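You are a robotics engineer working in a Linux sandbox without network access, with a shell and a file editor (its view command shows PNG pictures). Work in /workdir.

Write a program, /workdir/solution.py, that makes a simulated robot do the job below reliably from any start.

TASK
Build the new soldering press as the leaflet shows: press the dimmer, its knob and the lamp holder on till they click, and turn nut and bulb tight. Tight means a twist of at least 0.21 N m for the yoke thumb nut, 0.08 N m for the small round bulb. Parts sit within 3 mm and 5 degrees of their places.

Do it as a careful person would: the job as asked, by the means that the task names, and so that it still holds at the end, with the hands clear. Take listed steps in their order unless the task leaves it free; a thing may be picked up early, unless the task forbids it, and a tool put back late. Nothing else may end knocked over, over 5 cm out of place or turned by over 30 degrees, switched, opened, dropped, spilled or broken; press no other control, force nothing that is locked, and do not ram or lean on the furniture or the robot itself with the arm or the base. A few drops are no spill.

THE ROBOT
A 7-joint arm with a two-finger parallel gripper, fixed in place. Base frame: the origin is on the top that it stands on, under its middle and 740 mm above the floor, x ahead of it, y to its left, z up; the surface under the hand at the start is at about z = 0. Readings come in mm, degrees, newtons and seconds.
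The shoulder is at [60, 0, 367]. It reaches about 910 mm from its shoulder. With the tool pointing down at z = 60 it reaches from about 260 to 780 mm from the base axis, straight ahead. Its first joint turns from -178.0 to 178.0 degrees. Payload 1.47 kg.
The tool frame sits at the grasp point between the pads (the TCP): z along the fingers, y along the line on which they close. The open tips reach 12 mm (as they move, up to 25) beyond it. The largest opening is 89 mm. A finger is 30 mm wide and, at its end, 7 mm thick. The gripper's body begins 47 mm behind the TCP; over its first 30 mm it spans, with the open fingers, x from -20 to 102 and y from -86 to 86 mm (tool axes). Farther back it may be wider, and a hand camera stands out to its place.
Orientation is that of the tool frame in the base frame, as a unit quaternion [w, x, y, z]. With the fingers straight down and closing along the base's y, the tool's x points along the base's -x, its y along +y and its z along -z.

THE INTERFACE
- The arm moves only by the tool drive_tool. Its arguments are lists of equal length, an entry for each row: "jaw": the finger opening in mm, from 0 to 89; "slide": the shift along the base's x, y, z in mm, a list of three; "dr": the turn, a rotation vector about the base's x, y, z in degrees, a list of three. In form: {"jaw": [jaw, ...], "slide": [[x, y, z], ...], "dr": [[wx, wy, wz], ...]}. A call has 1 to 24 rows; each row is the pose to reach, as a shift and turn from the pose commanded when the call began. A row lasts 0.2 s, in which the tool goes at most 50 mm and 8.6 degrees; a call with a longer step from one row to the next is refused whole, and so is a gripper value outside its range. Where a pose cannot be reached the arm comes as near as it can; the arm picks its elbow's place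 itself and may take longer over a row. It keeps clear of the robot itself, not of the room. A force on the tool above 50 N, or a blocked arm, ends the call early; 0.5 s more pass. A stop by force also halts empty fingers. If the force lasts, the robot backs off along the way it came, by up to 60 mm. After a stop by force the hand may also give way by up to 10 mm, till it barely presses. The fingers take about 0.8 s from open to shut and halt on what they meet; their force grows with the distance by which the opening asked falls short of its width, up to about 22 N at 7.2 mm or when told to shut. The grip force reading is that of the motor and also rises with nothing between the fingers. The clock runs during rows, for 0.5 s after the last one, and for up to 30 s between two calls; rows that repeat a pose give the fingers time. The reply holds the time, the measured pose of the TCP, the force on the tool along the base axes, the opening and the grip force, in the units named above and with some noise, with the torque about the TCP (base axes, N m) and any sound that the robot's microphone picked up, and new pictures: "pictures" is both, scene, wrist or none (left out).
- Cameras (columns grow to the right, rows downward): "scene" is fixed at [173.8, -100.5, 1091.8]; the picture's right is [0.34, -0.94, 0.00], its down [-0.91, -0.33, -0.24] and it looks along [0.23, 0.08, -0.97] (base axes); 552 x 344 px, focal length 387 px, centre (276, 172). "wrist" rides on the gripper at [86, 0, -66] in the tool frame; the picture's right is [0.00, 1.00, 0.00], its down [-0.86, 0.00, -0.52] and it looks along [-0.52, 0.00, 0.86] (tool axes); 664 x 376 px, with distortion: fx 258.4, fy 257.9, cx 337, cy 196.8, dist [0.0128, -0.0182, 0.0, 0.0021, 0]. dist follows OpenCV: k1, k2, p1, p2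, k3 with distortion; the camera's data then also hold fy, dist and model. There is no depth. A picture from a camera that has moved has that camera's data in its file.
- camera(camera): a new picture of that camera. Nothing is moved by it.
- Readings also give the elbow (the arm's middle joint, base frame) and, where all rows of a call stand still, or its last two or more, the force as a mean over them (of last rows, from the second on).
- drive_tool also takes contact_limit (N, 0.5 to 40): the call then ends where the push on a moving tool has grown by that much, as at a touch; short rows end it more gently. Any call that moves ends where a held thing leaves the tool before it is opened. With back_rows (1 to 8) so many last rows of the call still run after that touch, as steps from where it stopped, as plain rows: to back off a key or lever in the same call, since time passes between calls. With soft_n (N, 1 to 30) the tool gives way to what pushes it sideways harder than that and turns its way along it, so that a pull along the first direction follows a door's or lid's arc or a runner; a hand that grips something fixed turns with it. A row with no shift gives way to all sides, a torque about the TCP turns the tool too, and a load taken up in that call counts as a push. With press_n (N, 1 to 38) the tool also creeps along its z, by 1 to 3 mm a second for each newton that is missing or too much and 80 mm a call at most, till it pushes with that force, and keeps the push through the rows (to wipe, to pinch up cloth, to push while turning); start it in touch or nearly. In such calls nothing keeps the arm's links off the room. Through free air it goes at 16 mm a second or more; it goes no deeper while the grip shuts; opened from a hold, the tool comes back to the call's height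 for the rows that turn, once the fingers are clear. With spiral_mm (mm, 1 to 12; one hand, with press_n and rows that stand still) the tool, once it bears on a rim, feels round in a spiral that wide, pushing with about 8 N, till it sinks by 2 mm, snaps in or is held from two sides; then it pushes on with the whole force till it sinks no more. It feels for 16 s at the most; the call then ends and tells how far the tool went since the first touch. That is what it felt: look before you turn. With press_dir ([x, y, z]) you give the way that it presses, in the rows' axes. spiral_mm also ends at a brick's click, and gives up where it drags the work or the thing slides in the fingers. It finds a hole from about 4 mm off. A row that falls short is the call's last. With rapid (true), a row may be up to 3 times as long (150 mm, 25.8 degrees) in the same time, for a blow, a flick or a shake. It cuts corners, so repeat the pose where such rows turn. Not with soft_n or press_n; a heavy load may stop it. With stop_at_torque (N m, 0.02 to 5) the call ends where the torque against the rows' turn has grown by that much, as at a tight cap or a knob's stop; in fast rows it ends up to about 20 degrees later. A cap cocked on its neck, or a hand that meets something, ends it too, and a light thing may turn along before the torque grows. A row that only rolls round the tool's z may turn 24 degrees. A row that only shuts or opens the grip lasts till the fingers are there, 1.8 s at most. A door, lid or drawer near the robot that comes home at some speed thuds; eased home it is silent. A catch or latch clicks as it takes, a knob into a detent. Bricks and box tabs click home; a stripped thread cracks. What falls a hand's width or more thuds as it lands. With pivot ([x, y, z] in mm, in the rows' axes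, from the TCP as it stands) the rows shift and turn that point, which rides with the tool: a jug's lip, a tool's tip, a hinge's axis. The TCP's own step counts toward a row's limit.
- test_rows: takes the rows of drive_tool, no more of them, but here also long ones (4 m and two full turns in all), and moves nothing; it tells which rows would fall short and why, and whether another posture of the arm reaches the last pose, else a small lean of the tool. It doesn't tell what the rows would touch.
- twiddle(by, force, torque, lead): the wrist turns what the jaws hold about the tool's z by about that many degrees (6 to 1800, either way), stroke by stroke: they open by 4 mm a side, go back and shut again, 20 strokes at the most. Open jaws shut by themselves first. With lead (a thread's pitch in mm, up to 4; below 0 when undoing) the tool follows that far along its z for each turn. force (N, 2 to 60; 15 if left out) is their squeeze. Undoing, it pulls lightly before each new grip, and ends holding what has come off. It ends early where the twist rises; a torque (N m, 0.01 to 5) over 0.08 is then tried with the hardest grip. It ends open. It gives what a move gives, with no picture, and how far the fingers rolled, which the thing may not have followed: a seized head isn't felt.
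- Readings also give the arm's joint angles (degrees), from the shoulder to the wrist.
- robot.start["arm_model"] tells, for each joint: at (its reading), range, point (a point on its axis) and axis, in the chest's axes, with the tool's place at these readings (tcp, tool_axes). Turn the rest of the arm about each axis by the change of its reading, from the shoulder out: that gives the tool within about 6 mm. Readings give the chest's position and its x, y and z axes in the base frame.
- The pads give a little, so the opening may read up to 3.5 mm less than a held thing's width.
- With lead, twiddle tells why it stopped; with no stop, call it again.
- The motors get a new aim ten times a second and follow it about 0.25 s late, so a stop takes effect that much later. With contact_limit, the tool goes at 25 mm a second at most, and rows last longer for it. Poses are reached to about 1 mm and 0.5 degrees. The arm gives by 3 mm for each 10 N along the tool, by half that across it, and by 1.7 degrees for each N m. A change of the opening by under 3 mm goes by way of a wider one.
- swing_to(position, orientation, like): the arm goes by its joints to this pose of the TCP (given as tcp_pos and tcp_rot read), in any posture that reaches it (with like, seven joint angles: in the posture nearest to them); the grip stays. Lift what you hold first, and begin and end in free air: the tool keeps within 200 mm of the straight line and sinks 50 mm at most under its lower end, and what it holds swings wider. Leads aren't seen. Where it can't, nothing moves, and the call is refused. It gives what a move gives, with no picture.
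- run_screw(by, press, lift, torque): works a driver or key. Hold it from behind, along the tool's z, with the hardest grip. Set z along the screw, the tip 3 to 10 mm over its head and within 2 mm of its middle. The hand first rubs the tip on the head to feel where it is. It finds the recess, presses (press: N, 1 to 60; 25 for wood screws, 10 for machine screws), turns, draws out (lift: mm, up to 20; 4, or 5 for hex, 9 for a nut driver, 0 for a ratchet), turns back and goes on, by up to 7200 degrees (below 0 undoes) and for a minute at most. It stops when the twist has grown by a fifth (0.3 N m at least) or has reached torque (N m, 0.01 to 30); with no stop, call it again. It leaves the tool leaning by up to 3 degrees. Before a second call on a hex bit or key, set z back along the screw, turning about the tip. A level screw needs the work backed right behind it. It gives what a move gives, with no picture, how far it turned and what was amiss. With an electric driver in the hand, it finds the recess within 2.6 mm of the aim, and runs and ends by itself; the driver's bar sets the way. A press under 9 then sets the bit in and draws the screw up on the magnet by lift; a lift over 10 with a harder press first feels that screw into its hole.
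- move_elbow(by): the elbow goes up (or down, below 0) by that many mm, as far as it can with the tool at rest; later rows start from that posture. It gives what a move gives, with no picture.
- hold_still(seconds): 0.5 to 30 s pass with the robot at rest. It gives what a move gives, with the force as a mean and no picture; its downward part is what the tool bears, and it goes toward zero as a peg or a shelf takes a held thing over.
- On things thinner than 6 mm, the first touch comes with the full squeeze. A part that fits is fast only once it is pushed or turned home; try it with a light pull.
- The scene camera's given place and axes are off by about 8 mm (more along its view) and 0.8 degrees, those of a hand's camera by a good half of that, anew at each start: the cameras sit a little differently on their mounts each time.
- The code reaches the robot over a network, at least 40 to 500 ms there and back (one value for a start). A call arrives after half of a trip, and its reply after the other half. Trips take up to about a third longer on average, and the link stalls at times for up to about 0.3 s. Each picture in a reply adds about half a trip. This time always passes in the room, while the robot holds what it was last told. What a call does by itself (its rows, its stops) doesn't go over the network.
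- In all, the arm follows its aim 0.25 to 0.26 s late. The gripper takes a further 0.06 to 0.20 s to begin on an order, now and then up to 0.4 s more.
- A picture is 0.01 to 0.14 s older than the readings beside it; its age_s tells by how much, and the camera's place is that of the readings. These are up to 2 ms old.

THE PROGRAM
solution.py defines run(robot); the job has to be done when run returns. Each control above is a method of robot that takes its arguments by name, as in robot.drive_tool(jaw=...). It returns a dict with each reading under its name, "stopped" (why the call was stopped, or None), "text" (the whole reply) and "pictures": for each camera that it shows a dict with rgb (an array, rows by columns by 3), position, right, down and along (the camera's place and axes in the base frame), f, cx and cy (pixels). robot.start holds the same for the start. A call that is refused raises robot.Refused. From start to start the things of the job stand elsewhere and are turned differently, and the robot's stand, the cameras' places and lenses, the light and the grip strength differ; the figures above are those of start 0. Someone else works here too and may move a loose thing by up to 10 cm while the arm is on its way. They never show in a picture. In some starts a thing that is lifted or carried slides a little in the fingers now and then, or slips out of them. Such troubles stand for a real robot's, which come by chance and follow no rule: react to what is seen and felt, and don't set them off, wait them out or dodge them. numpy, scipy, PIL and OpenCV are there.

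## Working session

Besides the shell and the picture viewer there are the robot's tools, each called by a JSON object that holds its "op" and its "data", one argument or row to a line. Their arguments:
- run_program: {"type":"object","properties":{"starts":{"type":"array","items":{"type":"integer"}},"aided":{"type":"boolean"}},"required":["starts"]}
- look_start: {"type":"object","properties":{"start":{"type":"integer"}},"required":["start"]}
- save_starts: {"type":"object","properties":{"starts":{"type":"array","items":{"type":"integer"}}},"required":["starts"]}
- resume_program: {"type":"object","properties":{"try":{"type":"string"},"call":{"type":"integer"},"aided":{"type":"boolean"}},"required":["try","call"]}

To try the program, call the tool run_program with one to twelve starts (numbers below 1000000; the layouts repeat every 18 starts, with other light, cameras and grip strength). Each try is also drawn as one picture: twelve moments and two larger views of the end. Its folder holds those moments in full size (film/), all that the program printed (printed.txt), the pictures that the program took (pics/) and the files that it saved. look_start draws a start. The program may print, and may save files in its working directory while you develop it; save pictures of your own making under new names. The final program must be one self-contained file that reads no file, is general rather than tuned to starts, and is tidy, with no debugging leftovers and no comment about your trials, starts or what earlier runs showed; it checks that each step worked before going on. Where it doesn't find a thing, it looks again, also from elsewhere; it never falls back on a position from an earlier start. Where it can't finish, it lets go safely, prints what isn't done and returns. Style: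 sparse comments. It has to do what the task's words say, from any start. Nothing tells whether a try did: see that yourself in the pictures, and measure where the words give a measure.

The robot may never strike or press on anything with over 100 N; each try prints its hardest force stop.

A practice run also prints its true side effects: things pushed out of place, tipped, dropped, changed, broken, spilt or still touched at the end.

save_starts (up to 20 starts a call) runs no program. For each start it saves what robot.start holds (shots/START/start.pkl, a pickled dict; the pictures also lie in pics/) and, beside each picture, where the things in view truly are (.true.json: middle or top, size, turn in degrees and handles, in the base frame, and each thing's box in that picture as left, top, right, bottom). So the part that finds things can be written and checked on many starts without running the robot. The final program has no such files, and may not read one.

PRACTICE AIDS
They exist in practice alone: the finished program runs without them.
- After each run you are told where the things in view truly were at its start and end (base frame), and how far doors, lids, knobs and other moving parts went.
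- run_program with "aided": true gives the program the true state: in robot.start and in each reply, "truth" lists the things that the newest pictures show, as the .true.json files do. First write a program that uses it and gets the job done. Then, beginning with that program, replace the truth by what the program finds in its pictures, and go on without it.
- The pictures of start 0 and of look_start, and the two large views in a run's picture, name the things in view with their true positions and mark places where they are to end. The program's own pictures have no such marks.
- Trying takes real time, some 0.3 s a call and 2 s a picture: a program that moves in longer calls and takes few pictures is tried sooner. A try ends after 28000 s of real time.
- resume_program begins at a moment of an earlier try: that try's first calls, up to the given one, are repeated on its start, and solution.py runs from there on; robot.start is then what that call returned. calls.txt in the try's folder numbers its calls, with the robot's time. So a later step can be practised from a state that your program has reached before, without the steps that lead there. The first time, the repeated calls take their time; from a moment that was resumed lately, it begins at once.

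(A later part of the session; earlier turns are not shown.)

```bash
cd /workdir && cat src/55_watch.py
```

```text
# ---------------------------------------------------------------- looking

TABLE = block((-2000, 2000), (-2000, 2000), (-100, 0))
UNSEEN = block((-2000, 2000), (-2000, 2000), (0, 280))
FOUND = 0.6
FINE = (3, 1.5, 0.8, 0.6)


def yellow_spots(view, count=3):
    xs, ys = np.arange(0, 900, 4.0), np.arange(-700, 700, 4.0)
    grid = np.stack(np.broadcast_arrays(xs, ys[:, None], PLATE), -1)
    pixels = view.project(grid)
    r, g, b = np.moveaxis(view.sample(view.rgb, pixels).astype(np.float32) + 4, 2, 0)
    yellow = cv2.blur(np.clip(np.log(g * g / (r * b)), 0, 0.8) * (r > g) * (g > 50) * view.inside(pixels), (35, 35))
    for _ in range(count):
        j, i = np.unravel_index(yellow.argmax(), yellow.shape)
        yield grid[j, i] * (1, 1, 0)
        cv2.circle(yellow, (int(i), int(j)), 40, 0, -1)


def neighbours(base):
    """Keep-out zones round the work place: the wall, the other kits and their leaflets."""
    zones = [block((-1200, 1200), (460, 600), (0, 1500)), block((-1200, -350), (-110, 240), (0, 50)),
             block((490, 900), (-45, 115), (0, 60))]
    for x in ((-900, -370), (385, 900)):
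        zones += moved(shift(0, 248, 0) @ turn(X, 61.6), [block(x, (0, 310), (-90, 0))])
    return moved(base, zones)


class Watcher(Arm):
    """Knows where things are."""

    def __init__(self, robot):
        super().__init__(robot)
        self.lens = Lens()
        self.parts = kit()
        self.base, self.stand = Thing('base', base_shape()), Thing('stand', stand_shape())
        self.rack, self.leaflet = Thing('rack', rack_shape()), Thing('leaflet', leaflet_shape())
        self.things = {thing.name: thing for thing in
                       [self.base, self.stand, self.rack, self.leaflet] + list(self.parts.values())}
        self.zones = [UNSEEN]
        self.held = self.grasp = None
        self.width = 0.0

    def call(self, name, **arguments):
        reply = super().call(name, **arguments)
        if self.held and (self.opening < self.width - 7 or 'left the tool' in (reply['stopped'] or '')):
            part, self.held = self.held, None
            self.forget(part)
            part.lost_at = self.tool[:3, 3]
            self.resume()
            raise Dropped(f'the {part.name} slipped out of the fingers')
        return reply

    def forget(self, part):
        for rider in self.parts.values():
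            if rider.parent is part:
                rider.put(rider.pose)
        part.put(None)

    def seat(self, step):
        return self.things[step.parent].pose @ step.seat

    def screens(self, *without):
        return ROBOT + [b for thing in self.things.values() if thing not in without for b in thing.blocks]

    def obstacles(self, *without):
        return [TABLE] + self.zones + self.screens(self.held, *without)

    def hand(self):
        spheres = hand_balls(self.opening)
        if self.held:
            spheres = np.vstack([spheres, placed(inv(self.grasp), self.held.shape.balls)[0]])
        return spheres

    def go(self, T, q=None):
        self.travel(T, solve(T)[0][0] if q is None else q, self.obstacles(), self.hand())

    def snap(self):
        if self.held:
            self.held.put(self.tool @ inv(self.grasp))
        picture = self.call('camera', camera='wrist')['pictures']['wrist']
        self.lens.compare(picture['position'], self.tool)
        return View(picture, self.lens, self.tool, self.opening)

    def look(self, point, distance, lean=0.0, earlier=(), subject=None, size=15.0):
        """A picture of the point, if any place allows it, from another side than the earlier pictures."""
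        sights = [-Z] + [np.sin(np.radians(a)) * compass(b) - np.cos(np.radians(a)) * Z
                         for a in (12, 24, 36, 48, 60) for b in range(0, 360, 30)]
        marks = point + size * np.array([(0, 0, 0.3), (1, 0, 0), (-1, 0, 0), (0, 1, 0), (0, -1, 0)])
        screens, tools, costs = self.screens(subject, self.held), [], []
        for sight, far in product(sights, (1, 1.2, 1.5)):
            cost = (abs(angle_between(sight, -Z) - lean) / 15 + 4 * (far - 1)
                    + 6 * hidden(marks, point - sight * distance * far, screens).mean()
                    + sum(max(0, 50 - angle_between(sight, point - view.eye)) / 10 for view in earlier))
            for roll in (0, 35, -35, 70, -70):
                tools.append(camera_pose(point, sight, distance * far, roll))
                costs.append(cost + abs(roll) / 70)
        order = [i for i in np.argsort(costs) if tools[i][2, 2] < -0.25]
        for some in np.array_split(order, 4):
            T = np.array(tools)[some]
            q, room = solve(T)
            fine = (room > 5) & (room_for(T, q, self.obstacles(), self.hand()) > 14)
            effort = np.array(costs)[some] + np.abs(q - self.joints).max(1) / 60
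            for i in [i for i in np.argsort(effort) if fine[i]][:3]:
                try:
                    self.go(T[i], q[i])
                except Trouble:
                    if self.reading['stopped']:
                        raise
                    continue
                return [self.snap()]
        return []

    def find_base(self):
        self.raise_by(max(0, 420 - self.aim[2, 3]))
        for spot in yellow_spots(View(self.robot.start['pictures']['scene'], Lens())):
            views = []
            for lean in (0, 20):
                views += self.look(spot, 450, lean, views)
                if views:
                    chart = Chart(views, shift(spot), (200, 200), 2.5)
                    score, T = chart.search(self.base.shape, np.eye(4), range(0, 360, 3))[0]
                    if score > 0.5:
                        self.base.pose = T
                        return views
        raise Trouble('the base is not to be seen')

    def overview(self, lean=0):
        spots = ((-230, -150), (-230, 130), (30, 150), (290, 250), (290, -60), (30, -190))
        return sum((self.look(apply(self.base.pose, (x, y, 0)), 440, lean, subject=self.base) for x, y in spots), [])

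    def calibrate(self, views, widths):
        known = [thing for thing in (self.base, self.stand, self.rack) if thing.local is not None]
        poses, _ = calibrate([(thing.shape, thing.pose) for thing in known], views, self.lens, widths)
        for thing, T in zip(known, poses):
            thing.pose = shift(0, 0, -T[2, 3]) @ T
        seen = np.vstack([view.colours(self.base.shape, self.base.pose)[0] for view in views])
        self.lens.gain = (self.lens.gain * YELLOW / np.median(seen, 0)).astype(np.float32)

    def find_furniture(self, thing, views, middle, half, yaws, rise=4.0, shape=None):
        shape = shape or thing.shape
        chart = Chart(views, self.base.pose @ shift(*middle, 0), half, 3.0 if rise < 5 else 5.0, ROBOT, rise)
        fits = [fit(shape, T, views, (8, 8, 0.01, 0.01, 0.01, 3), self.screens(thing, *self.parts.values()))
                for _, T in chart.search(shape, np.eye(4), yaws, 3, 25)]
        best = max(fits, key=lambda f: f.support)
        if best.support > 0.33:
            thing.pose = best.pose
        return best.support > 0.33

    def find_stand(self, views):
        loaded = stand_shape()
        for name, place in STAND_PLACES.items():
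            if 'rod' not in name and self.parts[name].parent in (None, self.stand):
                loaded.add(self.parts[name].shape, shift(place))
        return self.find_furniture(self.stand, views, (-230, 50), (250, 290), range(-45, 46, 3), shape=loaded)

    def survey(self):
        views = self.find_base()
        for lean in (0, 18):
            views += self.overview(lean)
            self.calibrate(views, (8, 6, 4, 3, 2, 1))
            self.find_furniture(self.rack, views, (250, 60), (250, 300), range(0, 360, 3))
            if (self.find_furniture(self.leaflet, views, (0, 330), (400, 330), np.arange(-21, 22, 1.5), 268 / 12)
                    and self.find_stand(views)):
                break
        else:
            raise Trouble('the stand or the leaflet is not to be seen')
        for name, place in STAND_PLACES.items():
            self.parts[name].put(self.stand.pose @ shift(place), self.stand)
        self.calibrate(views, (2, 1))
        self.find_parts([part for part in self.parts.values() if part.local is None], views)
        self.zones = neighbours(self.base.pose)
        close = []
        for lean in (35, 35, 10):
            close += self.look(apply(self.base.pose, (0, -20, 35)), 200, lean, close, self.base)
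        self.calibrate(views + close, (3, 2, 1, 0.7, 0.7))
        return views + close

    def find_again(self, thing):
        """Looks for the base, the stand or the rack round its last place."""
        views = []
        for lean in (0, 22):
            views += self.look(thing.pose[:3, 3], 450, lean, views, thing)
        if thing is self.stand:
            return self.find_stand(views)
        middle = apply(inv(self.base.pose), thing.pose[:3, 3])[:2]
        return self.find_furniture(thing, views, middle, (260, 260), range(0, 360, 3))

    def refit(self, thing, views):
        """Follows small shifts of a thing; tells whether the pictures leave no doubt that it has stayed."""
        slack = (1.5, 1.5, 0.1, 0.05, 0.05, 0.5) if thing is self.base else (0.5, 0.5, 0.3, 0.3, 0.3, 1)
        found = fit(thing.shape, thing.pose, views, slack, self.screens(thing), pivot=thing.pose[:3, 3], widths=FINE)
        note('refit', thing.name, '%.2f n %d' % (found.support, found.count), (inv(thing.pose) @ found.pose)[:3, 3], rotvec(inv(thing.pose) @ found.pose))
        if found.support > 0.3 and found.count > 25:
            thing.pose = found.pose
        return found.support > 0.3 or found.count < 100

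    def haunts(self, part):
        """Holes, pegs and seats that may hold the part, with the heights at which it can rest there."""
        step, found = STEPS[part.name], []
        if part.name in STAND_PLACES:
            depth = {'iron': 100, 'rod': 32}.get(part.name.split()[-1], 12)
            found.append((self.stand.pose @ shift(STAND_PLACES[part.name]), [depth, 0]))
        if part.name in RACK_PLACES and self.rack.local is not None:
            found += [(self.rack.pose @ turn(Z, yaw) @ shift(RACK_PLACES[part.name]), [25, 0]) for yaw in (0, 180)]
        if step.parent == 'base' or self.things[step.parent].parent not in (None, self.stand):
            found.append((self.seat(step), step.rims + [0]))
        return found

    def sunk(self, part, T):
        """How far the part, at this pose, has to go up to be out of such a place."""
        depths = [heights[0] - H[2, 3] for place, heights in self.haunts(part) for H in [inv(place) @ T]
                  if np.hypot(*H[:2, 3]) < 6 and H[2, 3] > -6 and H[2, 2] > 0.975]
        return max([0] + depths)

    def judge(self, part, T, views, slack=(4, 4, 2, 3, 3, 8), widths=FINE):
        """The part fitted from this start, with a score for how well edges and colours agree."""
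        screens = self.screens(part)
        found = fit(part.shape, T, views, slack, screens, widths=widths)
        likely = found.support * min(1, found.count / 50) + 0.5 * colour_match(part.shape, found.pose, views, screens)
        found.score = likely / part.shape.cover
        if not self.sunk(part, found.pose):
            overlap = -clearance(placed(found.pose, part.shape.balls), screens + [TABLE])[0]
            found.score -= 0.05 * np.clip(overlap - 3, 0, 10)
        return found

    def find_parts(self, parts, views, middle=None, half=(400, 400), fallen=False):
        """Searches the views for the parts; those that are not there are forgotten."""
        area = self.base.pose.copy()
        area[:3, 3] = apply(area, (50, 40, 0)) if middle is None else middle * (1, 1, 0)
        tall = ROBOT + self.leaflet.blocks + self.base.blocks[-2:]
        chart = Chart(views, area, half, 2.0 if max(half) > 200 else 1.5, tall)
        starts = {}
        for part in parts:
            step = np.degrees(12 / np.linalg.norm(np.diff(part.shape.bounds, axis=0)))
            rests = part.rests if fallen or part.name in RACK_PLACES else part.rests[:1]
            hits = [hit for rest in rests for floor in (0, PLATE, 30)[:3 if fallen else 1]
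                    for hit in chart.search(part.shape, shift(floor * Z) @ rest, part.yaws(rest, step), 3)]
            starts[part] = [T for _, T in sorted(hits, key=lambda hit: -hit[0])[:12 if fallen else 7]]
            if fallen or part.name in RACK_PLACES:
                starts[part] += [T @ shift(h * Z) for T, heights in self.haunts(part) for h in heights]
            self.forget(part)
        for _ in range(min(2, len(parts))):
            for part in parts:
                best = max((self.judge(part, T, views) for T in starts[part]), key=lambda f: f.score)
                part.put(best.pose if best.score > FOUND else None)
                part.score = best.score
        note('found', *['%s %.2f' % (p.name, p.score) for p in parts])

    def look_at(self, part, lean, earlier):
        size = np.diff(part.shape.bounds, axis=0)[0]
        return self.look(part.middle, 150 + 0.7 * size.max(), lean, earlier, part, size.min() / 2)

    def close_up(self, part):
        """Two near pictures of the part, which is fitted anew if it is there."""
        views = []
        for lean in (40, 40) if part.middle[2] > 80 else (15, 35):
            views += self.look_at(part, lean, views)
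        starts = [part.pose] + [shift(6 * d) @ part.pose for d in (X, -X, Y, -Y)]
        best = max((self.judge(part, T, views) for T in starts), key=lambda f: f.score)
        note('close', part.name, len(views), 'score %.2f support %.2f n %d' % (best.score, best.support, best.count), gap(best.pose, part.pose), best.pose[2, 2:])
        if best.score < FOUND:
            return None
        part.pose = part.levelled(best.pose)
        return views

    def locate(self, part):
        """Finds the part: where it was last seen, then round that place, then all over the bench."""
        for attempt in range(6):
            if part.local is not None:
                views = self.close_up(part)
                if not views and part.parent is self.stand and self.find_again(self.stand):
                    views = self.close_up(part)
                if views:
                    return views
                part.lost_at = part.middle
                self.forget(part)
            if part.lost_at is not None and attempt < 2:
                views = []
                for lean in (0, 25, 25):
                    views += self.look(part.lost_at * (1, 1, 0), 360, lean, views)
                self.find_parts([part], views, part.lost_at, (170, 170), fallen=True)
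            else:
                self.find_parts([part], self.overview(14 * (attempt % 3)), fallen=True)
            part.lost_at = None
        raise Trouble(f'the {part.name} is not to be seen')
```

```bash
cd /workdir && cat src/60_grasp.py src/30_parts.py
```

```text
# ---------------------------------------------------------------- choosing grasps

PAD, SLACK, BACK, HOVER = 34.0, 11.0, 45.0, 14.0


def open_and_shut(width):
    """The hand's spheres round a part of this width; all but the fingers' get a margin."""
    spheres = np.vstack([hand_balls(width + SLACK), hand_balls(width)])
    spheres[:, 3] += np.interp(spheres[:, 2], (-60, -10), (4, 0))
    return np.unique(spheres, axis=0)


class Grasps:
    """Tool poses in the part's frame, with the widths that they close on and how poorly they hold."""

    def __init__(self, poses, widths, costs):
        self.poses, self.widths, self.costs = np.array(poses), np.array(widths), np.array(costs)

    @classmethod
    def on(cls, part):
        found = []
        weight = np.average(part.shape.balls[:, :3], 0, part.shape.balls[:, 3] ** 3)
        for axis, width, centre, half in part.grips:
            across, tip, half = np.cross(Z, axis), tip_reach(width), np.array(half, float)
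            face = centre + np.array([(a, a, b) for a, b in product(np.linspace(-1, 1, 11), repeat=2)]) * half
            along = np.eye(3)[half.argmax()] * half.max()
            anchors = centre + np.outer((-0.55, 0, 0.55) if half.max() > 21 else [0], along)
            hand = hand_balls(width + SLACK)
            hand = np.vstack([hand - (0, 0, back, 0) for back in (0, 15, 30)])
            for pitch, side in product(range(-170, 181, 10), (1, -1) if part.turns == 1 else [1]):
                z = np.sin(np.radians(pitch)) * across - np.cos(np.radians(pitch)) * Z
                for anchor, bite in product(anchors, (-6, -2, 1, 4, 8, 13, 19)):
                    G = frame(np.cross(side * axis, z), side * axis, z, anchor - z * (tip - bite))
                    p = apply(inv(G), face)
                    p = p[(np.abs(p[:, 0]) < 15) & (p[:, 2] < tip) & (p[:, 2] > tip - PAD)]
                    if len(p) > 10 and tip - p[:, 2].min() > 6:
                        lever = np.linalg.norm(np.cross(apply(G, p.mean(0)) - weight, Z))
                        cost = (8 / (np.linalg.norm(p[:, ::2].std(0)) + 2) + max(0, 13 - tip + p[:, 2].min()) / 4
                                + abs(p[:, 0].mean()) / 8 + lever / 25)
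                        if clearance(placed(G, hand), part.shape.blocks)[0] > 2.5:
                            found.append((G, width, cost))
        return cls(*zip(*found))


def strain(T, hand, blocks, rise):
    """What speaks against these tool poses, for a part that comes or goes straight up and a hand that
    comes or goes along its fingers."""
    cost = (np.degrees(np.arccos(np.clip(-T[:, 2, 2], -1, 1))) / 40) ** 2 + 4 * np.abs(T[:, 2, 1])
    live = np.flatnonzero((T[:, 2, 2] < 0.05) & (np.abs(T[:, 2, 1]) < 0.55))
    least = np.full(len(T), 60.0)
    stations = [(0, 0), (rise, 0), (0, BACK), (0, 15)] + [(up, 0) for up in np.arange(18, rise - 5, 18)]
    for up, back in stations:
        P = shift(up * Z) @ T[live] @ shift(-back * Z)
        least[live] = np.minimum(least[live], clearance(placed(P, hand), blocks))
        live = live[least[live] > 1.2]
    seed, spare = None, np.full(len(T), 99.0)
    for up, back in stations[:3]:
        if len(live):
            q, room = solve(shift(up * Z) @ T[live] @ shift(-back * Z), seed, 12 if seed is None else 7)
            spare[live] = np.minimum(spare[live], room)
            fine = (room > 2) & (clearance(arm_balls(q), blocks) > 10)
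            live, seed = live[fine], q[fine]
    total = np.full(len(T), np.inf)
    if len(live):
        cost[live] += 2 * (solve(shift((rise + 70) * Z) @ T[live], seed, 8)[1] < 0)
    total[live] = (cost + 2.5 * np.exp(-least / 4) + 1.5 * np.exp(-spare / 10))[live]
    return total


def rate(poses, grasps, blocks, rise, wanted=True):
    """The strain for each pose of the part with each grasp."""
    costs = np.full((len(poses), len(grasps.poses)), np.inf)
    for width in np.unique(grasps.widths):
        some = np.flatnonzero((grasps.widths == width) & wanted)
        T = (np.array(poses)[:, None] @ grasps.poses[some]).reshape(-1, 4, 4)
        costs[:, some] = strain(T, open_and_shut(width), blocks, rise).reshape(len(poses), -1)
    return costs


def ways_round(part, T):
    """The poses that look the same as this one; a round part that lies is taken from its sides only."""
    poses = T @ part.spins
    return poses if part.turns else poses[np.abs(poses[:, 2, 0]) < 0.55]


Hold = namedtuple('Hold', 'pose grasp width')


class Planner(Watcher):
    """Chooses how to take a part, and whether to set it down on the way for another grasp."""

    def __init__(self, robot):
        super().__init__(robot)
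        self.grasps = {}
        self.tried = []

    def grasps_on(self, part):
        if part.shape not in self.grasps:
            self.grasps[part.shape] = Grasps.on(part)
        return self.grasps[part.shape]

    def lift(self, part):
        """How far the part has to go straight up to come free."""
        return max(20, self.sunk(part, part.pose) + 10)

    def rate_seat(self, step, grasps, wanted=True):
        """For each grasp the least strain at the seat, and the part's pose when it is let go."""
        part, seat = self.parts[step.part], self.seat(step)
        blocks = self.obstacles(part)
        best, where = np.full(len(grasps.poses), np.inf), np.zeros((len(grasps.poses), 4, 4))
        entry = seat @ shift(step.rims[0] * Z)
        eyes = ((shift(HOVER * Z) @ entry @ part.spins)[:, None] @ grasps.poses @ CAMERA)[..., :3, 3]
        blind = hidden(eyes.reshape(-1, 3), entry[:3, 3] + Z, moved(np.eye(4), self.base.blocks[-2:-1], 5))
        blind = 1.5 * blind.reshape(eyes.shape[:2])
        for drop in (0, 15, 30, 50, 75, 110) if step.slides else [0]:
            poses = seat @ shift(drop * Z) @ part.spins
            costs = rate(poses, grasps, blocks, step.rims[0] - drop + HOVER, wanted & (best > drop / 8 + 1.5))
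            costs += drop / 8 + blind
            better = costs.min(0) < best
            best[better], where[better] = costs.min(0)[better], poses[costs.argmin(0)[better]]
        return best, where

    def free_spot(self, part):
        grid = np.array([(x, y, 0) for x in range(-300, 301, 15) for y in range(-300, 216, 15)], float)
        spots = apply(self.base.pose, grid)
        probes = np.column_stack([spots + 12 * Z, np.full(len(spots), 60.0)])[:, None]
        tall = probes + (0, 0, 90, 30)
        blocks = self.zones + self.screens(part)
        room = np.minimum(clearance(probes, blocks), 25) + 0.5 * np.minimum(clearance(tall, blocks), 25)
        seam = np.abs(grid[:, 1] + 110) < 30
        reach = np.abs(np.linalg.norm(spots - SHOULDER * (1, 1, 0), axis=1) - 400)
        return spots[(room - 0.15 * reach - 10 * seam).argmax()]

    def stages(self, part, grasps, wanted=True):
        """Ways to set the part down on free bench: the poses that look alike, and their strains."""
        spot, blocks, found = shift(self.free_spot(part)), self.obstacles(part), []
        for rest in part.rests[:3 if part.turns else 2]:
            for yaw in part.yaws(rest, 45):
                poses = ways_round(part, spot @ turn(Z, yaw) @ rest)
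                found.append((poses, rate(poses, grasps, blocks, 20, wanted) + 3 + 3 * (rest[2, 2] < 0.99)))
        return found

    def staleness(self, T):
        """A cost for tool poses like those that were tried before, since a part is taken again after a failure."""
        weights = np.array([2, 2, 2, 1 / 12])
        return sum(2 * np.exp(-(((T - old) * weights) ** 2).sum((-2, -1))) for old in self.tried)

    def plan(self, step):
        """How to take the part, and where to set it down first if that grasp does not do for its seat."""
        part = self.parts[step.part]
        grasps, poses = self.grasps_on(part), ways_round(part, part.pose)
        slant = np.degrees(np.arccos(np.clip(-grasps.poses[:, 2, 2], -1, 1)))
        for most in (15, 65, 181):
            taking = rate(poses, grasps, self.obstacles(part), self.lift(part), slant < most) + grasps.costs
            taking += self.staleness(poses[:, None] @ grasps.poses)
            ahead = self.rate_seat(step, grasps, np.isfinite(taking.min(0)))[0]
            if (taking + ahead).min() < 4 + most / 16:
                break
        stage = [None] * len(ahead)
        if (taking + ahead).min() > 11:
            ahead, stages = self.rate_seat(step, grasps)[0], self.stages(part, grasps)
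            for _ in range(2):
                rest_costs = [(costs + grasps.costs + ahead).min() for _, costs in stages]
                for (places, costs), onward in zip(stages, rest_costs):
                    for g in np.flatnonzero(costs.min(0) + onward < ahead):
                        ahead[g], stage[g] = costs[:, g].min() + onward, places[costs[:, g].argmin()]
        k, g = np.unravel_index((taking + ahead).argmin(), taking.shape)
        if not np.isfinite(taking[k, g] + ahead[g]):
            raise Trouble(f'no grasp fits the {part.name}')
        note('plan', part.name, 'slant %.0f hold %.1f take %.1f ahead %.1f' % (slant[g], grasps.costs[g], taking[k, g] - grasps.costs[g], ahead[g]), 'stage' if stage[g] is not None else '', grasps.poses[g][:3, 3])
        self.tried.append(poses[k] @ grasps.poses[g])
        return Hold(poses[k], grasps.poses[g], grasps.widths[g]), stage[g]
# ---------------------------------------------------------------- the kit

YELLOW, STEEL, ALLOY, BRASS = (210, 170, 90), (100, 98, 95), (190, 188, 180), (165, 132, 50)
BRICK, RED, ORANGE, BROWN = (159, 84, 59), (188, 58, 50), (225, 143, 40), (85, 58, 48)
CREAM, WHITE, GREEN, PINE = (225, 214, 193), (226, 219, 206), (85, 154, 97), (215, 165, 107)
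BLUED = (50, 54, 68)
PLATE = 20.4


class Thing:
    """Something on the bench. Its place is kept in the frame of what carries it."""

    def __init__(self, name, shape):
        self.name, self.shape = name, shape
        self.parent = self.local = None

    @property
    def pose(self):
        return self.local if self.parent is None else self.parent.pose @ self.local

    @pose.setter
    def pose(self, T):
        self.put(T, self.parent)

    def put(self, T, parent=None):
        self.parent, self.local = parent, T if parent is None else inv(parent.pose) @ T

    @property
    def middle(self):
        return apply(self.pose, self.shape.middle)

    @property
    def blocks(self):
        return [] if self.local is None else moved(self.pose, self.shape.blocks)


class Part(Thing):
    """turns: how many ways round it looks the same, 0 if it is round. lies: the tilts it can come to rest in.

    grips: closing axis, width, middle and half size of the faces that the pads may touch.
    """

    def __init__(self, name, shape, turns, lies, grips):
        super().__init__(name, shape)
        self.turns, self.grips = turns, grips
        self.spins = np.array([turn(Z, a) for a in range(0, 360, 360 // (turns or 24))])
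        self.rests = [self.resting(axis, angle) for axis, angle in [(X, 0)] + lies]
        self.score, self.lost_at = 0.0, None

    def resting(self, axis, angle):
        T = turn(axis, angle)
        heights = list(apply(T, self.shape.creases[:, :3])[:, 2]) + [T[2, 2] * z - r for r, z, _ in self.shape.domes]
        return shift(*-apply(T, self.shape.middle)[:2], -min(heights)) @ T

    def levelled(self, T):
        """The pose without the slight tilt of a fit; a round part that lies has its x level."""
        z = T[:3, 2]
        if z[2] > 0.995 and self.shape.bounds[1, 2] < 100:
            return about(apply(T, self.shape.middle), swing_onto(z, Z)) @ T
        if not self.turns and abs(z[2]) < 0.995:
            x = unit(np.cross(Z, z))
            return frame(x, np.cross(z, x), z, T[:3, 3])
        return T

    def yaws(self, rest, step):
        upright = abs(rest[2, 2]) > 0.999
        return [0] if upright and not self.turns else np.arange(0, 360 / (self.turns if upright else 1), step)


def base_shape():
    s = Shape(3).box((-110, 110), (-75, 75), (0, PLATE), foot=False).paint(YELLOW)
    for x in (-42, 42):
        s.lathe([(16.7, PLATE), (16.7, 23.5), (10.6, 23.5), (10.6, 56)], x, 12).bore(5.7, (20, 56), x, 12, [1])
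    for x, y, a, b, top in ((0, -36, 20.5, 15.5, 27.5), (-80, -34, 15.5, 27.5, 26.3)):
        corners = np.array([(-1, -1), (1, -1), (1, 1), (-1, 1)])
        s.prism(corners * (a + 3, b + 3) + (x, y), (PLATE, top)).prism(corners[::-1] * (a, b) + (x, y), (PLATE, top))
        for k in (-1, 1):
            s.blocks += [block(sorted((x + k * a, x + k * (a + 3))), (y - b - 3, y + b + 3), (20, top)),
                         block((x - a, x + a), sorted((y + k * b, y + k * (b + 3))), (20, top))]
    s.lathe([(18.6, PLATE), (18.6, 31.6)], 82.2, -35.8).bore(8.4, (20, 31.6), 82.2, -35.8, [1])
    return s.box((-24.7, 24.7), (43.3, 70.7), (PLATE, 200)).lathe([(3.8, 200), (3.8, 230)], 0, 57)


def stand_shape():
    return Shape(3).box((-52, 52), (-130, 130), (0, 30)).lathe([(12, 30), (12, 130)], 0, 100)


def rack_shape():
    return Shape(3).box((-27, 27), (-100, 100), (0, 28)).ring(12.3, 28, 0, -70).ring(8.3, 28).ring(13.3, 28, 0, 70)


def leaflet_shape():
    s, normal = Shape(6), unit((0, -268, 145))
    corners = np.array([(-210.5, 0, 0), (210.5, 0, 0), (210.5, 145, 268), (-210.5, 145, 268)])
    for a, b in zip(corners, np.roll(corners, -1, 0)):
        s.edge(a, b, normal, normal)
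    s.blocks = (moved(turn(X, 61.6), [block((-210, 210), (2, 305), (-8, -0.5))])
                + moved(shift(0, 192, 0) @ turn(X, 105), [block((-210, 210), (0, 230), (0, 40))])
                + [block((-210, 210), (8, 192), (0, 3))])
    return s


def kit():
    anvil = Shape(2).box((-19.6, 19.6), (-14.6, 14.6), (0, 30)).paint(STEEL)
    nest = Shape(2).box((-20, -6.5), (-13, 13), (0, 12)).box((6.5, 20), (-13, 13), (0, 12))
    nest.blocks.append(block((-20, 20), (-13, 13), (0, 9.7)))
    carriage = Shape(3).tee(58, 14, 22, -70, 34).bore(12.3, (0, 34), 0, -48).paint(PINE)
    yoke = Shape(3).tee(56, 13, 16, 60, 12).bore(4.6, (0, 12), 0, 45).paint(ALLOY)
    for k in (-1, 1):
        anvil.lathe([(2.5, 30), (2.5, 36), (1.3, 38)], 14 * k)
        nest.bore(2.8, (0, 12), 14 * k).paint(BRICK)
        nest.edge((-6.5, 13 * k, 9.7), (6.5, 13 * k, 9.7), k * Y, Z)
        nest.edge((-6.5, 13 * k, 0), (6.5, 13 * k, 0), k * Y, -Z)
        carriage.bore(6.3, (0, 34), 42 * k)
        yoke.bore(4.5, (0, 12), 42 * k)
    dimmer = Shape(2).box((-15, 15), (-27, 27), (0, 20)).paint(CREAM)
    dimmer.box((-10.7, 10.7), (14.5, 24.6), (20, 27.7)).paint(GREEN).lathe([(3, 20), (3, 32)], 0, -11)
    knob = Shape(2).lathe([(11, 0), (11, 16.6), (9.4, 18)]).bore(3.2, (0, 12), ends=[0]).paint(RED)
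    holder = Shape(2).lathe([(7, 0), (7, 10.4)]).paint(BRASS)
    holder.lathe([(17.5, 10.4), (17.5, 42)]).bore(13.4, (20, 42), ends=[1]).paint(BROWN)
    bulb = Shape(2).lathe([(10, 0), (12.5, 6), (12.5, 19), (14.6, 21), (16.2, 26), (17.4, 32), (19.5, 38)], rims=[1])
    bulb.dome(22.3, 51.3, 38).paint(WHITE)
    rod = Shape(3).lathe([(6, 0), (6, 180), (4, 180), (4, 193), (2, 197)])
    spacer = Shape(2).lathe([(10.4, 0), (10.4, 26)]).bore(6.5, (0, 26)).paint(WHITE)
    spring = Shape(2, 0.75).lathe([(8.6, 1.2), (8.6, 39.2)]).paint(BLUED)
    nut = Shape(2).lathe([(8, 0), (8, 5), (14.8, 5), (14.8, 16)]).bore(4.4, (0, 16)).paint(BRASS)
    guard = Shape(2).lathe([(11.7, 0), (11.7, 21), (20, 21), (20, 32)]).bore(8.5, (0, 32)).paint(ORANGE)
    iron = Shape(3).lathe([(8, 0), (8, 94), (13, 94), (13, 155), (10.5, 194), (6.5, 194), (6.5, 204)])

    def barrel(width, low, high):
        return [(X, width, (0, 0, (low + high) / 2), (0, 0, (high - low) / 2))]

    def brick(x, y, z):
        return [(X, x, (0, 0, z / 2), (0, y / 2, z / 2)), (Y, y, (0, 0, z / 2), (x / 2, 0, z / 2))]

    def tee(stem, bar, middle, reach, z):
        return [(X, stem, (0, middle, z / 2), (0, reach, z / 2))] + [
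            (Y, bar, (x, 0, z / 2), (16, 0, z / 2)) for x in (-40, 40)]

    side, over = (X, 90), (X, 180)
    parts = [Part('anvil', anvil, 2, [side, (Y, 90), (X, 152)], brick(40, 30, 30)),
             Part('nest', nest, 2, [side, (Y, 90), over], brick(40, 26, 12)),
             Part('dimmer', dimmer, 1, [(Y, 90), (Y, -90), side, (X, -90), (Y, 146), (Y, -146)], brick(30, 54, 20)),
             Part('knob', knob, 0, [side, over], barrel(22, 0, 16.6)),
             Part('holder', holder, 0, [side, over, (X, 45)], barrel(36, 11, 42)),
             Part('bulb', bulb, 0, [(X, 78)], barrel(44.6, 51.3, 51.3)),
             Part('carriage', carriage, 1, [(X, -90)], tee(44, 28, -42, 27, 34)),
             Part('yoke', yoke, 1, [side], tee(32, 26, 37, 23, 12)),
             Part('nut', nut, 0, [side], barrel(29.8, 5, 16)),
             Part('guard', guard, 0, [(X, 69), side, over], barrel(40, 21, 32)),
             Part('iron', iron, 0, [side], barrel(26, 100, 160))]
    for k in ('left', 'right'):
        parts += [Part(k + ' rod', rod, 0, [side], barrel(12, 90, 180)),
                  Part(k + ' spacer', spacer, 0, [side], barrel(20.8, 0, 26)),
                  Part(k + ' spring', spring, 0, [side], barrel(19, 0, 40))]
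    return {part.name: part for part in parts}


STAND_PLACES = {'left rod': (-28, 25, 4), 'right rod': (28, 25, 4), 'left spring': (-28, -40, 30),
                'right spring': (28, -40, 30), 'left spacer': (-28, -100, 30), 'right spacer': (28, -100, 30),
                'iron': (0, 100, 36)}
RACK_PLACES = {'guard': (0, -70, 8), 'holder': (0, 0, 17.6), 'bulb': (0, 70, 8)}


Thread = namedtuple('Thread', 'pitch torque')


class Step:
    """The part's seat on what carries it; the heights over it of the rims on the way, and those for letting go."""

    def __init__(self, part, parent, seat, rims, release=(0, 2.5), click=False, slides=False, thread=None):
        self.part, self.parent, self.seat, self.rims = part, parent, shift(seat), rims
        self.release, self.click, self.slides, self.thread = np.array(release), click, slides, thread


STEPS = {step.part: step for step in [
    Step('anvil', 'base', (0, -36, PLATE), [7]),
    Step('nest', 'anvil', (0, 0, 30), [8]),
    Step('dimmer', 'base', (-80, -34, PLATE), [6], click=True),
    Step('knob', 'dimmer', (0, -11, 20), [12], (5, 7.5), click=True),
    Step('holder', 'base', (82.2, -35.8, 21.2), [10.4], click=True),
    Step('bulb', 'holder', (0, 0, 21), [21], (12, 19), thread=Thread(3.6, 0.1)),
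    Step('left rod', 'base', (-42, 12, PLATE), [35.6]),
    Step('right rod', 'base', (42, 12, PLATE), [35.6]),
    Step('left spacer', 'left rod', (0, 0, 35.6), [161.4, 144.4], slides=True),
    Step('right spacer', 'right rod', (0, 0, 35.6), [161.4, 144.4], slides=True),
    Step('left spring', 'left rod', (0, 0, 61.6), [135.4, 118.4], slides=True),
    Step('right spring', 'right rod', (0, 0, 61.6), [135.4, 118.4], slides=True),
    Step('carriage', 'base', (0, 12, 122), [95.4, 78.4]),
    Step('yoke', 'base', (0, 12, 200), [30, 17.4]),
    Step('nut', 'base', (0, 57, 212), [18], (6, 9), thread=Thread(1.25, 0.28)),
    Step('guard', 'carriage', (0, -48, 13), [21]),
    Step('iron', 'guard', (0, 0, -62), [94])]}
```

```bash
cd /workdir && ls runs | tail -30; grep -h "landed" runs/027_start*/notes.txt runs/028_start*/notes.txt | awk '{print}' | head -70; ls dev
```

```text
023_start12
023_start7
024_start1
024_start15
024_start4
024_start6
024_start8
024_start9
025_start0
025_start16
025_start7
025_start8
026_start0
026_start1
026_start16
026_start4
026_start7
026_start8
027_start0
027_start13
027_start16
027_start2
027_start4
027_start7
028_start0
028_start13
028_start16
028_start4
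028_start7
028_start8
204/315s landed 2 [0.2 0.2 0.3]
208/328s landed 1 [-0.3 -0.1 -0.3]
217/346s landed 6 [0.0 0.2 0.3]
221/358s landed 1 [0.0 0.1 -0.1]
253/410s landed 1 [0.1 -0.2 -0.2]
285/465s landed 3 [0.6 0.1 0.2]
312/510s landed 1 [-0.2 -0.2 0.0]
316/516s landed 1 [-0.2 0.0 -0.0]
349/570s landed 6 [0.1 -0.4 -0.2]
384/618s landed 1 [-0.2 -0.1 -0.3]
419/678s landed 6 [-0.1 -0.3 -0.2]
448/723s landed 1 [0.2 -0.1 -0.2]
485/781s landed 2 [0.3 0.2 -0.4]
520/834s landed 6 [0.1 -0.3 -0.4]
561/895s landed 6 [0.1 0.9 0.0]
587/940s landed 1 [-0.3 0.1 0.2]
614/988s landed 1 [-0.5 0.1 -0.5]
645/1038s landed 6 [0.8 -0.0 -0.4]
672/1085s landed 1 [0.5 0.0 -0.2]
702/1136s landed 2 [-0.4 -0.2 0.1]
199/348s landed 6 [0.4 -0.1 -0.1]
206/363s landed 3 [0.2 -0.2 0.4]
211/376s landed 2 [-0.1 0.0 -0.5]
219/391s landed 5 [0.5 -0.1 -0.0]
224/404s landed 2 [0.3 -0.2 -0.5]
254/461s landed 1 [-0.2 0.1 -0.6]
289/524s landed 6 [0.7 -0.4 -0.1]
325/594s landed 6 [0.1 0.4 -0.4]
356/650s landed 1 [-0.1 0.2 -0.1]
386/711s landed 1 [0.3 0.2 0.0]
420/776s landed 5 [-0.3 -0.2 -0.6]
452/834s landed 3 [-0.1 -0.2 -0.2]
487/897s landed 6 [0.3 -0.5 -0.5]
517/955s landed 2 [-0.1 -0.1 -0.1]
560/1031s landed 1 [-0.1 -0.1 -0.8]
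596/1094s landed 2 [0.1 0.1 -0.3]
633/1156s landed 1 [0.1 -0.1 -0.1]
212/305s landed 5 [0.0 -0.1 0.4]
248/361s landed 6 [0.1 0.5 0.2]
257/376s landed 6 [-0.2 0.4 -0.2]
266/390s landed 6 [0.3 0.9 -0.3]
270/400s landed 1 [0.1 0.2 0.2]
302/451s landed 1 [0.1 0.1 0.3]
331/498s landed 1 [0.1 0.0 -0.4]
366/548s landed 6 [0.1 0.5 -0.4]
404/608s landed 6 [0.1 -0.5 -0.1]
433/660s landed 1 [0.3 -0.0 -0.5]
465/715s landed 2 [-0.1 -0.1 -0.1]
501/772s landed 2 [0.1 0.1 -0.5]
532/826s landed 1 [0.4 0.2 -0.4]
575/887s landed 6 [0.1 0.3 -0.5]
609/943s landed 6 [0.1 -0.5 -0.2]
639/991s landed 1 [0.4 0.1 -0.7]
668/1039s landed 1 [0.1 0.1 -0.1]
698/1092s landed 1 [0.4 -0.2 0.3]
215/347s landed 6 [-0.0 -0.4 -0.2]
224/366s landed 6 [-0.2 -0.8 -0.2]
233/385s landed 6 [0.1 -0.4 -0.3]
241/402s landed 5 [-0.6 -0.2 -0.3]
270/456s landed 2 [-0.4 0.1 -0.3]
297/503s landed 1 [-0.4 0.1 -0.6]
327/557s landed 2 [-0.1 0.0 0.2]
362/618s landed 6 [-0.3 -0.9 -0.5]
399/681s landed 6 [0.1 -0.6 -0.3]
427/737s landed 1 [-0.2 -0.0 0.1]
455/786s landed 1 [-0.5 0.0 0.5]
488/840s landed 6 [-0.2 0.8 -0.2]
515/887s landed 1 [-0.1 -0.2 -0.3]
553/945s landed 6 [0.7 0.5 -0.2]
590/1010s landed 6 [-0.0 -0.2 -0.6]
allscenes.py
arm0.py
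base0.py
build.py
cal12.pkl
cal12b.pkl
cam.py
colours.pkl
crops.py
exp1.py
exp2.py
exp3.py
exp4.py
exp5.py
exp6.py
exp7.py
exp8.py
fk0.py
gripview.py
k.py
leaf.py
lib.py
m1.py
m2.py
m3.py
m4.py
m5.py
measure.py
mont.py
show.sh
skip.py
sub.py
survey0.py
t1.py
t10.py
t11.py
t12.py
t13.py
t14.py
t15.py
t16.py
t17.py
t18.py
t19.py
t2.py
t20.py
t3.py
t4.py
t5.py
t6.py
t7.py
t8.py
t9.py
wrap.py
```

```bash
cd /workdir && cat dev/exp8.py; cat dev/wrap.py; cat dev/show.sh; cat dev/lib.py
```

```text
SKIP = ['anvil', 'nest', 'dimmer', 'knob', 'left rod', 'right rod', 'left spacer', 'right spacer', 'left spring', 'right spring', 'carriage', 'yoke', 'nut', 'guard', 'iron']
def _tr(self):
    r = self.call('camera', camera='wrist')
    return [(t['name'][-4:], t['yaw'], t['centre'][2]) for t in r.get('truth') or [] if t['name'][-4:] in ('bulb', 'lder')]
def _state2(self, sp):
    return 'j7 %.1f' % self.joints[6], (inv(self.tool) @ sp.at(0)[0])[:3, 3], 'F', self.force @ self.tool[:3, :3], 'M %.2f' % self.reading['ft_torque'][2], 'g', self.reading['grasp_force']
def _screw_bulb(self, step):
    sp = self.spindle(step); left = 700; mid = sp.middle; t0 = _L.t
    def roll(angle, rate, **opt):
        n = int(round(abs(angle) / rate)); self.rows([self.aim @ turn(Z, angle * (i + 1) / n) for i in range(n)], **opt)
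    def sw(angle):
        self.swing(*sp.at(self.joints[6] + angle))
    V = [('light drive1', 1.2, [lambda: roll(24, 1)] * 2), ('firm drive1', 5, [lambda: roll(8, 1)] * 2),
         ('light swing10', 1.2, [lambda: sw(10)] * 4), ('firm swing8', 5, [lambda: sw(8)] * 2),
         ('firm steps2', 5, [lambda: roll(2, 1)] * 7), ('light drive4', 1.2, [lambda: roll(24, 4)] * 2),
         ('twiddle', 0, [lambda: (self.call('twiddle', by=15, force=5, torque=0.08), self.resume())]),
         ('firm soft', 5, [lambda: roll(8, 1, soft_n=1)] * 2),
         ('firm press', 5, [lambda: roll(8, 1, press_n=3, press_dir=[0, 0, -1])] * 2)]
    k = int(abs(self.base.pose[0, 3])) % len(V); phase = 0; slow = 0
    while _L.t - t0 < 640:
        self.secure(); self.width = 44.6; self.set_jaw(55.6); pops = self.pops
        with self.straddling(sp, mid):
            while self.pops == pops and _L.t - t0 < 640:
                if left > 5:
                    left -= self.stroke(sp, left, 1.2, 3.6) or 60; note('run', left, _tr(self))
                elif slow < 6:
                    if self.jaw > 50 or not slow: self.land(sp, mid - 70); self.pinch(1.2)
                    while slow < 6 and self.pops == pops:
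                        roll(24, 2); slow += 1; note('slow', *_state2(self, sp), _tr(self))
                else:
                    name, grip, acts = V[k % len(V)]; k += 1
                    self.land(sp, mid - 10)
                    if grip: self.pinch(grip)
                    if self.pops > pops: note('TRIAL close', grip, 'POP'); break
                    if grip: self.feel(sp)
                    for i, act in enumerate(acts):
                        act(); note('   ', *_state2(self, sp))
                        if self.pops > pops: break
                    note('TRIAL', name, 'POP %d' % i if self.pops > pops else 'ok', _tr(self))
    self.secure()
Turner.screw_bulb = _screw_bulb


# ---- dev logging
import pickle as _pickle, time as _time, traceback as _tb, os as _os
np.set_printoptions(precision=1, suppress=True, linewidth=250)
_L = None
_marks = []
RESUME = None
def note(*a):
    def f(x):
        if isinstance(x, (float, np.floating)): return '%.1f' % x
        if isinstance(x, tuple): return '(' + ' '.join(f(y) for y in x) + ')'
        if isinstance(x, np.ndarray): return '[' + ' '.join('%.1f' % y for y in x.ravel()) + ']'
        return str(x)
    print('%d/%.0fs' % (len(_L.log) - 1, _L.t), *[f(x) for x in a])
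def keep(kind, **kw):
    _marks.append(dict(kind=kind, call=len(_L.log) - 1, **kw))
def _state(b):
    return dict(pairs=list(b.lens.pairs[:40]), drift=b.lens.drift, mount=b.lens.mount, gain=b.lens.gain, zones=b.zones, aim=b.aim, jaw=b.jaw, done=set(b.done), width=b.width, snaps=b.snaps, pops=b.pops, lost={n: p.lost_at for n, p in b.parts.items()},
                held=b.held and b.held.name, grasp=b.grasp,
                things={n: (t.parent and t.parent.name, t.local) for n, t in b.things.items()})
class _Guard(BaseException): pass
STEP_LIMIT, RUN_LIMIT = 900, 3000
_t0 = [None, None]
def checkpoint(b, name):
    if _t0[1] != name: _t0[:] = _L.t, name
    note('=====', name); keep('state', name=name, state=_state(b)); _dump()
def _dump():
    _pickle.dump(_marks, open('marks.pkl', 'wb'))
def restore(b):
    global _B
    _B = b
    if RESUME is None: return False
    s = _pickle.loads(RESUME)
    b.lens.mount, b.lens.gain, b.zones, b.aim, b.jaw, b.done, b.width, b.grasp = (s[k] for k in ('mount', 'gain', 'zones', 'aim', 'jaw', 'done', 'width', 'grasp'))
    b.lens.pairs, b.lens.drift = s['pairs'], s['drift']
    b.held = b.things.get(s['held']); b.done = set(b.done); b.snaps, b.pops = s['snaps'], s['pops']
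    for n, p in s.get('lost', {}).items(): b.parts[n].lost_at = p
    for n, (p, T) in s['things'].items(): b.things[n].parent, b.things[n].local = b.things.get(p), T
    return True
class _Logger:
    def __init__(s, robot):
        s._r = robot; s.Refused = robot.Refused; s.start = robot.start; s.log = [('start', {}, s._slim(robot.start))]; s.t = s.t0 = robot.start.get('t', 0)
    def _slim(s, r):
        r = dict(r)
        if r.get('pictures'):
            r['pictures'] = {k: dict(p, rgb=cv2.imencode('.png', p['rgb'])[1]) for k, p in r['pictures'].items()}
        return r
    def __getattr__(s, name):
        def f(**kw):
            if _t0[0] is not None and (s.t - _t0[0] > STEP_LIMIT or s.t - s.t0 > RUN_LIMIT): raise _Guard('TIME GUARD')
            try: r = getattr(s._r, name)(**kw)
            except s.Refused as e:
                s.log.append((name, kw, str(e))); raise
            s.t = r.get('t', s.t)
            s.log.append((name, kw, s._slim(r)))
            if r.get('heard'): note('HEARD', r['heard'], 'in', name)
            if r.get('stopped') and 'changed by as much' not in r['stopped']: note('STOP', r['stopped'][:90])
            if name == 'camera': keep('picture', state=_state(_B))
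            return r
        return f
_run = run
def run(robot):
    global _L
    L = _L = _Logger(robot); t = _time.time(); c = _time.process_time()
    import sys, io
    out, sys.stdout = sys.stdout, open('notes.txt', 'w', buffering=1)
    try: _run(L)
    except (Exception, _Guard): print(_tb.format_exc())
    finally:
        sys.stdout.close(); sys.stdout = out
        _dump(); _pickle.dump(L.log, open('log.pkl', 'wb')); print('wall %.0f cpu %.0f calls %d' % (_time.time() - t, _time.process_time() - c, len(L.log)))
        print(open('notes.txt').read()[-100:])
#!/bin/bash
# show.sh RUN START [grep -v pattern]
sed -E "s/[\"']stopped in row [0-9]*: the force on the tool changed[^]]*/TOUCH/; s/'mean force: [^']*',? ?//; s/stopped in row [0-9]*: //; s/; the commanded pose is now the measured one//; s/the tool went since the first touch/went/; s/np.float64//g" runs/$(printf %03d $1)_start$2/notes.txt | grep -v "${3:-XXXX}" | cut -c1-${4:-190}
import sys,glob,pickle,time,json,os
for _f in sorted(glob.glob('/workdir/src/*.py')): exec(compile(open(_f).read(),_f,'exec'))
np.set_printoptions(precision=2,suppress=True,linewidth=170)
def rundir(run): return '/workdir/runs/%03d_start%d'%run
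def load_log(run):
    log=pickle.load(open(rundir(run)+'/log.pkl','rb'))
    for n,kw,r in log:
        if isinstance(r,dict):
            for p in (r.get('pictures') or {}).values(): p['rgb']=cv2.imdecode(p['rgb'],-1)
    return log
def log_views(log,mount):
    out=[]; last=None
    for i,(n,kw,r) in enumerate(log):
        if not isinstance(r,dict): continue
        if 'tcp_pos' in r: last=r
        if 'wrist' in (r.get('pictures') or {}):
            v=View(r['pictures']['wrist'],mount,tool_pose(last),last['opening']); v.call=i; out.append(v)
    return out
def gam(im,g=.7): return (255*(im/255.)**g).astype(np.uint8)
def draw(view,items,size=400,screens=(),span=None,text=None,centre=None):
    P=[view.visible(s,T,screens)[0] for s,T in items]; U=view.project(np.vstack(P))
    if not len(U) and centre is None: return np.zeros((size,size,3),np.uint8)
    c=(U.max(0)+U.min(0))/2 if centre is None else view.project(centre); k=size/(span or ((U.max(0)-U.min(0)).max()+16))
    M=np.array([[k,0,size/2-k*c[0]],[0,k,size/2-k*c[1]]])
    im=cv2.warpAffine(gam(view.rgb),M,(size,size),flags=cv2.INTER_CUBIC)
    for u in U@M[:,:2].T+M[:,2]: cv2.circle(im,tuple(int(a*8) for a in u),7,(0,255,255),-1,cv2.LINE_AA,3)
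    if text: cv2.putText(im,text,(3,14),0,.45,(255,255,0),1)
    return im
def overlay(view,items,text=None,k=1):
    im=cv2.resize(gam(view.rgb),None,fx=k,fy=k,interpolation=cv2.INTER_CUBIC)
    for s,T in items:
        for u in view.project(view.visible(s,T)[0]): cv2.circle(im,tuple(int(((a+.5)*k-.5)*8) for a in u),5,(0,255,255),-1,cv2.LINE_AA,3)
    if text: cv2.putText(im,text,(5,20),0,.7,(255,255,0),2)
    return im
def sheet(ims,name='v/a.png',n=4):
    ims=list(ims)
    while len(ims)%n: ims.append(ims[0]*0)
    cv2.imwrite('/workdir/'+name,np.vstack([np.hstack(ims[k:k+n]) for k in range(0,len(ims),n)])[:,:,::-1])
SURVEYS=[(8,s) for s in range(11)]+[(9,12),(9,14),(9,17)]
def survey(run):
    log=load_log(run); B,mount=pickle.load(open(rundir(run)+'/cal.pkl','rb'))
    lens=Lens(); lens.mount=mount; V=log_views(log,lens)[1:]; truth={}; lens.gain=(YELLOW/np.median(np.vstack([v.colours(base_shape(),B)[0] for v in V]),0)).astype(np.float32)
    for n,kw,r in log:
        if isinstance(r,dict):
            for t in r.get('truth') or []:
                truth.setdefault((t['name'],round(t['centre'][0]/8),round(t['centre'][1]/8)),t)
    return V,B,list(truth.values())
def mosaic(V,T,xr,yr,z=0,cell=2,grid=100,screens=()):
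    g=np.stack(np.broadcast_arrays(np.arange(*xr,cell),np.arange(yr[1],yr[0],-cell)[:,None],float(z)),-1); P=apply(T,g)
    acc=0;W=1e-9
    for v in V:
        u=v.project(P).astype(np.float32); w=cv2.remap(v.open_sight(screens),u,None,1)*np.maximum(unit(v.eye-P)[...,2],0)**30
        acc=acc+v.sample(v.rgb,u)*w[...,None]; W=W+w
    im=gam(acc/W[...,None])
    for x in range(-1000,1001,grid):
        i=int((x-xr[0])/cell); j=int((yr[1]-x)/cell)
        cv2.line(im,(i,0),(i,8),(0,0,255)); cv2.putText(im,str(x),(i-10,20),0,.35,(0,0,255)); cv2.line(im,(0,j),(8,j),(0,0,255)); cv2.putText(im,str(x),(10,j+4),0,.35,(0,0,255))
        for y in range(-1000,1001,grid): cv2.circle(im,(i,int((yr[1]-y)/cell)),1,(0,0,255),-1)
    return im
NAMES={'pegged anvil':'anvil','plug nest':'nest','dimmer unit':'dimmer','heat knob':'knob','yoke thumb nut':'nut','pine carriage':'carriage','top yoke':'yoke','heat guard':'guard','plug-in lamp holder':'holder','small round bulb':'bulb','guide rod':'rod','nylon spacer':'spacer','return spring':'spring','press iron':'iron'}
def truth_pose(t):
    n=NAMES[t['name']]
    return shift(t['centre'])@turn(Z,t['yaw'])@shift(0,{'carriage':28,'yoke':-23.5}.get(n,0),-t['size'][2]/2)
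exec('def fitdims'+open('/workdir/dev/measure.py').read().split('def fitdims')[1])
def side(v,T,w,z0,z1,k=4,step=10):
    P,axis=T[:3,3],T[:3,2]
    d=unit(P+axis*(z0+z1)/2-v.eye); u=unit(np.cross(d,axis))
    g=np.stack(np.meshgrid(np.arange(-w,w,1/k),np.arange(z1,z0,-1/k)),-1); Q=P+g[...,:1]*u+g[...,1:]*axis
    im=gam(v.sample(v.rgb,v.project(Q)),.6)
    for z in range(int(np.ceil(z0/step))*step,int(z1),step):
        y=int((z1-z)*k); cv2.line(im,(0,y),(8,y),(0,255,255),1); cv2.putText(im,str(z),(10,y+4),0,.35,(0,255,255),1)
    for x in range(-20,21,5): cv2.line(im,(int((x+w)*k),0),(int((x+w)*k),12 if x%10==0 else 6),(0,255,255),1)
    return im
def note(*a): pass
def keep(*a,**k): pass
class FakeRobot:
    start=dict(tcp_rot=[0,0,1,0],tcp_pos=[400,0,300],ft_force=[0,0,0])
class Run:
    """A logged run: r.view(call), r.world(call) -> Builder as it was when that picture was taken."""
    def __init__(s,n,start):
        s.log=load_log((n,start)); s.marks=pickle.load(open(rundir((n,start))+'/marks.pkl','rb')); s.start=start
        s.states={m['call']:m['state'] for m in s.marks if m['kind']=='picture'}
        s.lens=Lens(); last=s.states[max(s.states)]; s.lens.mount,s.lens.gain=last['mount'],last['gain']
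        s.views={v.call:v for v in log_views(s.log,s.lens)}
        for v in s.views.values(): s.lens.compare(v.given[:3,3],v.tool)
        s.fix=np.eye(4) if 'drift' in last else s.lens.drift
    def world(s,call):
        st=s.states[min(c for c in s.states if c>=call)] if call<=max(s.states) else s.states[max(s.states)]; b=Builder(FakeRobot); b.lens=s.lens
        b.zones,b.aim,b.jaw,b.done,b.width,b.grasp=(st[k] for k in('zones','aim','jaw','done','width','grasp')); b.held=b.things.get(st['held'])
        for n,(p,T) in st['things'].items(): b.things[n].parent,b.things[n].local=b.things.get(p),(T if p or T is None else s.fix@T)
        b.reading=[r for n,k,r in s.log[:call+1] if isinstance(r,dict) and 'tcp_pos' in r][-1]
        return b
    def truth(s,call,name):
        return [t for t in s.log[call][2].get('truth') or [] if NAMES.get(t['name'])==name.split()[-1]]
    def calls(s,a,b):
        for i in range(a,b):
            n,kw,r=s.log[i]
            k={x:(y if x not in('slide','dr','jaw') else np.round(y[-1],1)) for x,y in kw.items()}
            if not isinstance(r,dict): print(i,n,k,r); continue
            if 'tcp_pos' not in r: print(i,n); continue
            print(i,n,len(kw.get('jaw',[])),*['%s=%s'%x for x in k.items() if x[0] not in('position','orientation','like')],'->',r['t'],r['tcp_pos'],r.get('mean force') or r['ft_force'],r['opening'],r.get('heard',''),(r['stopped'] or '')[:40])
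```

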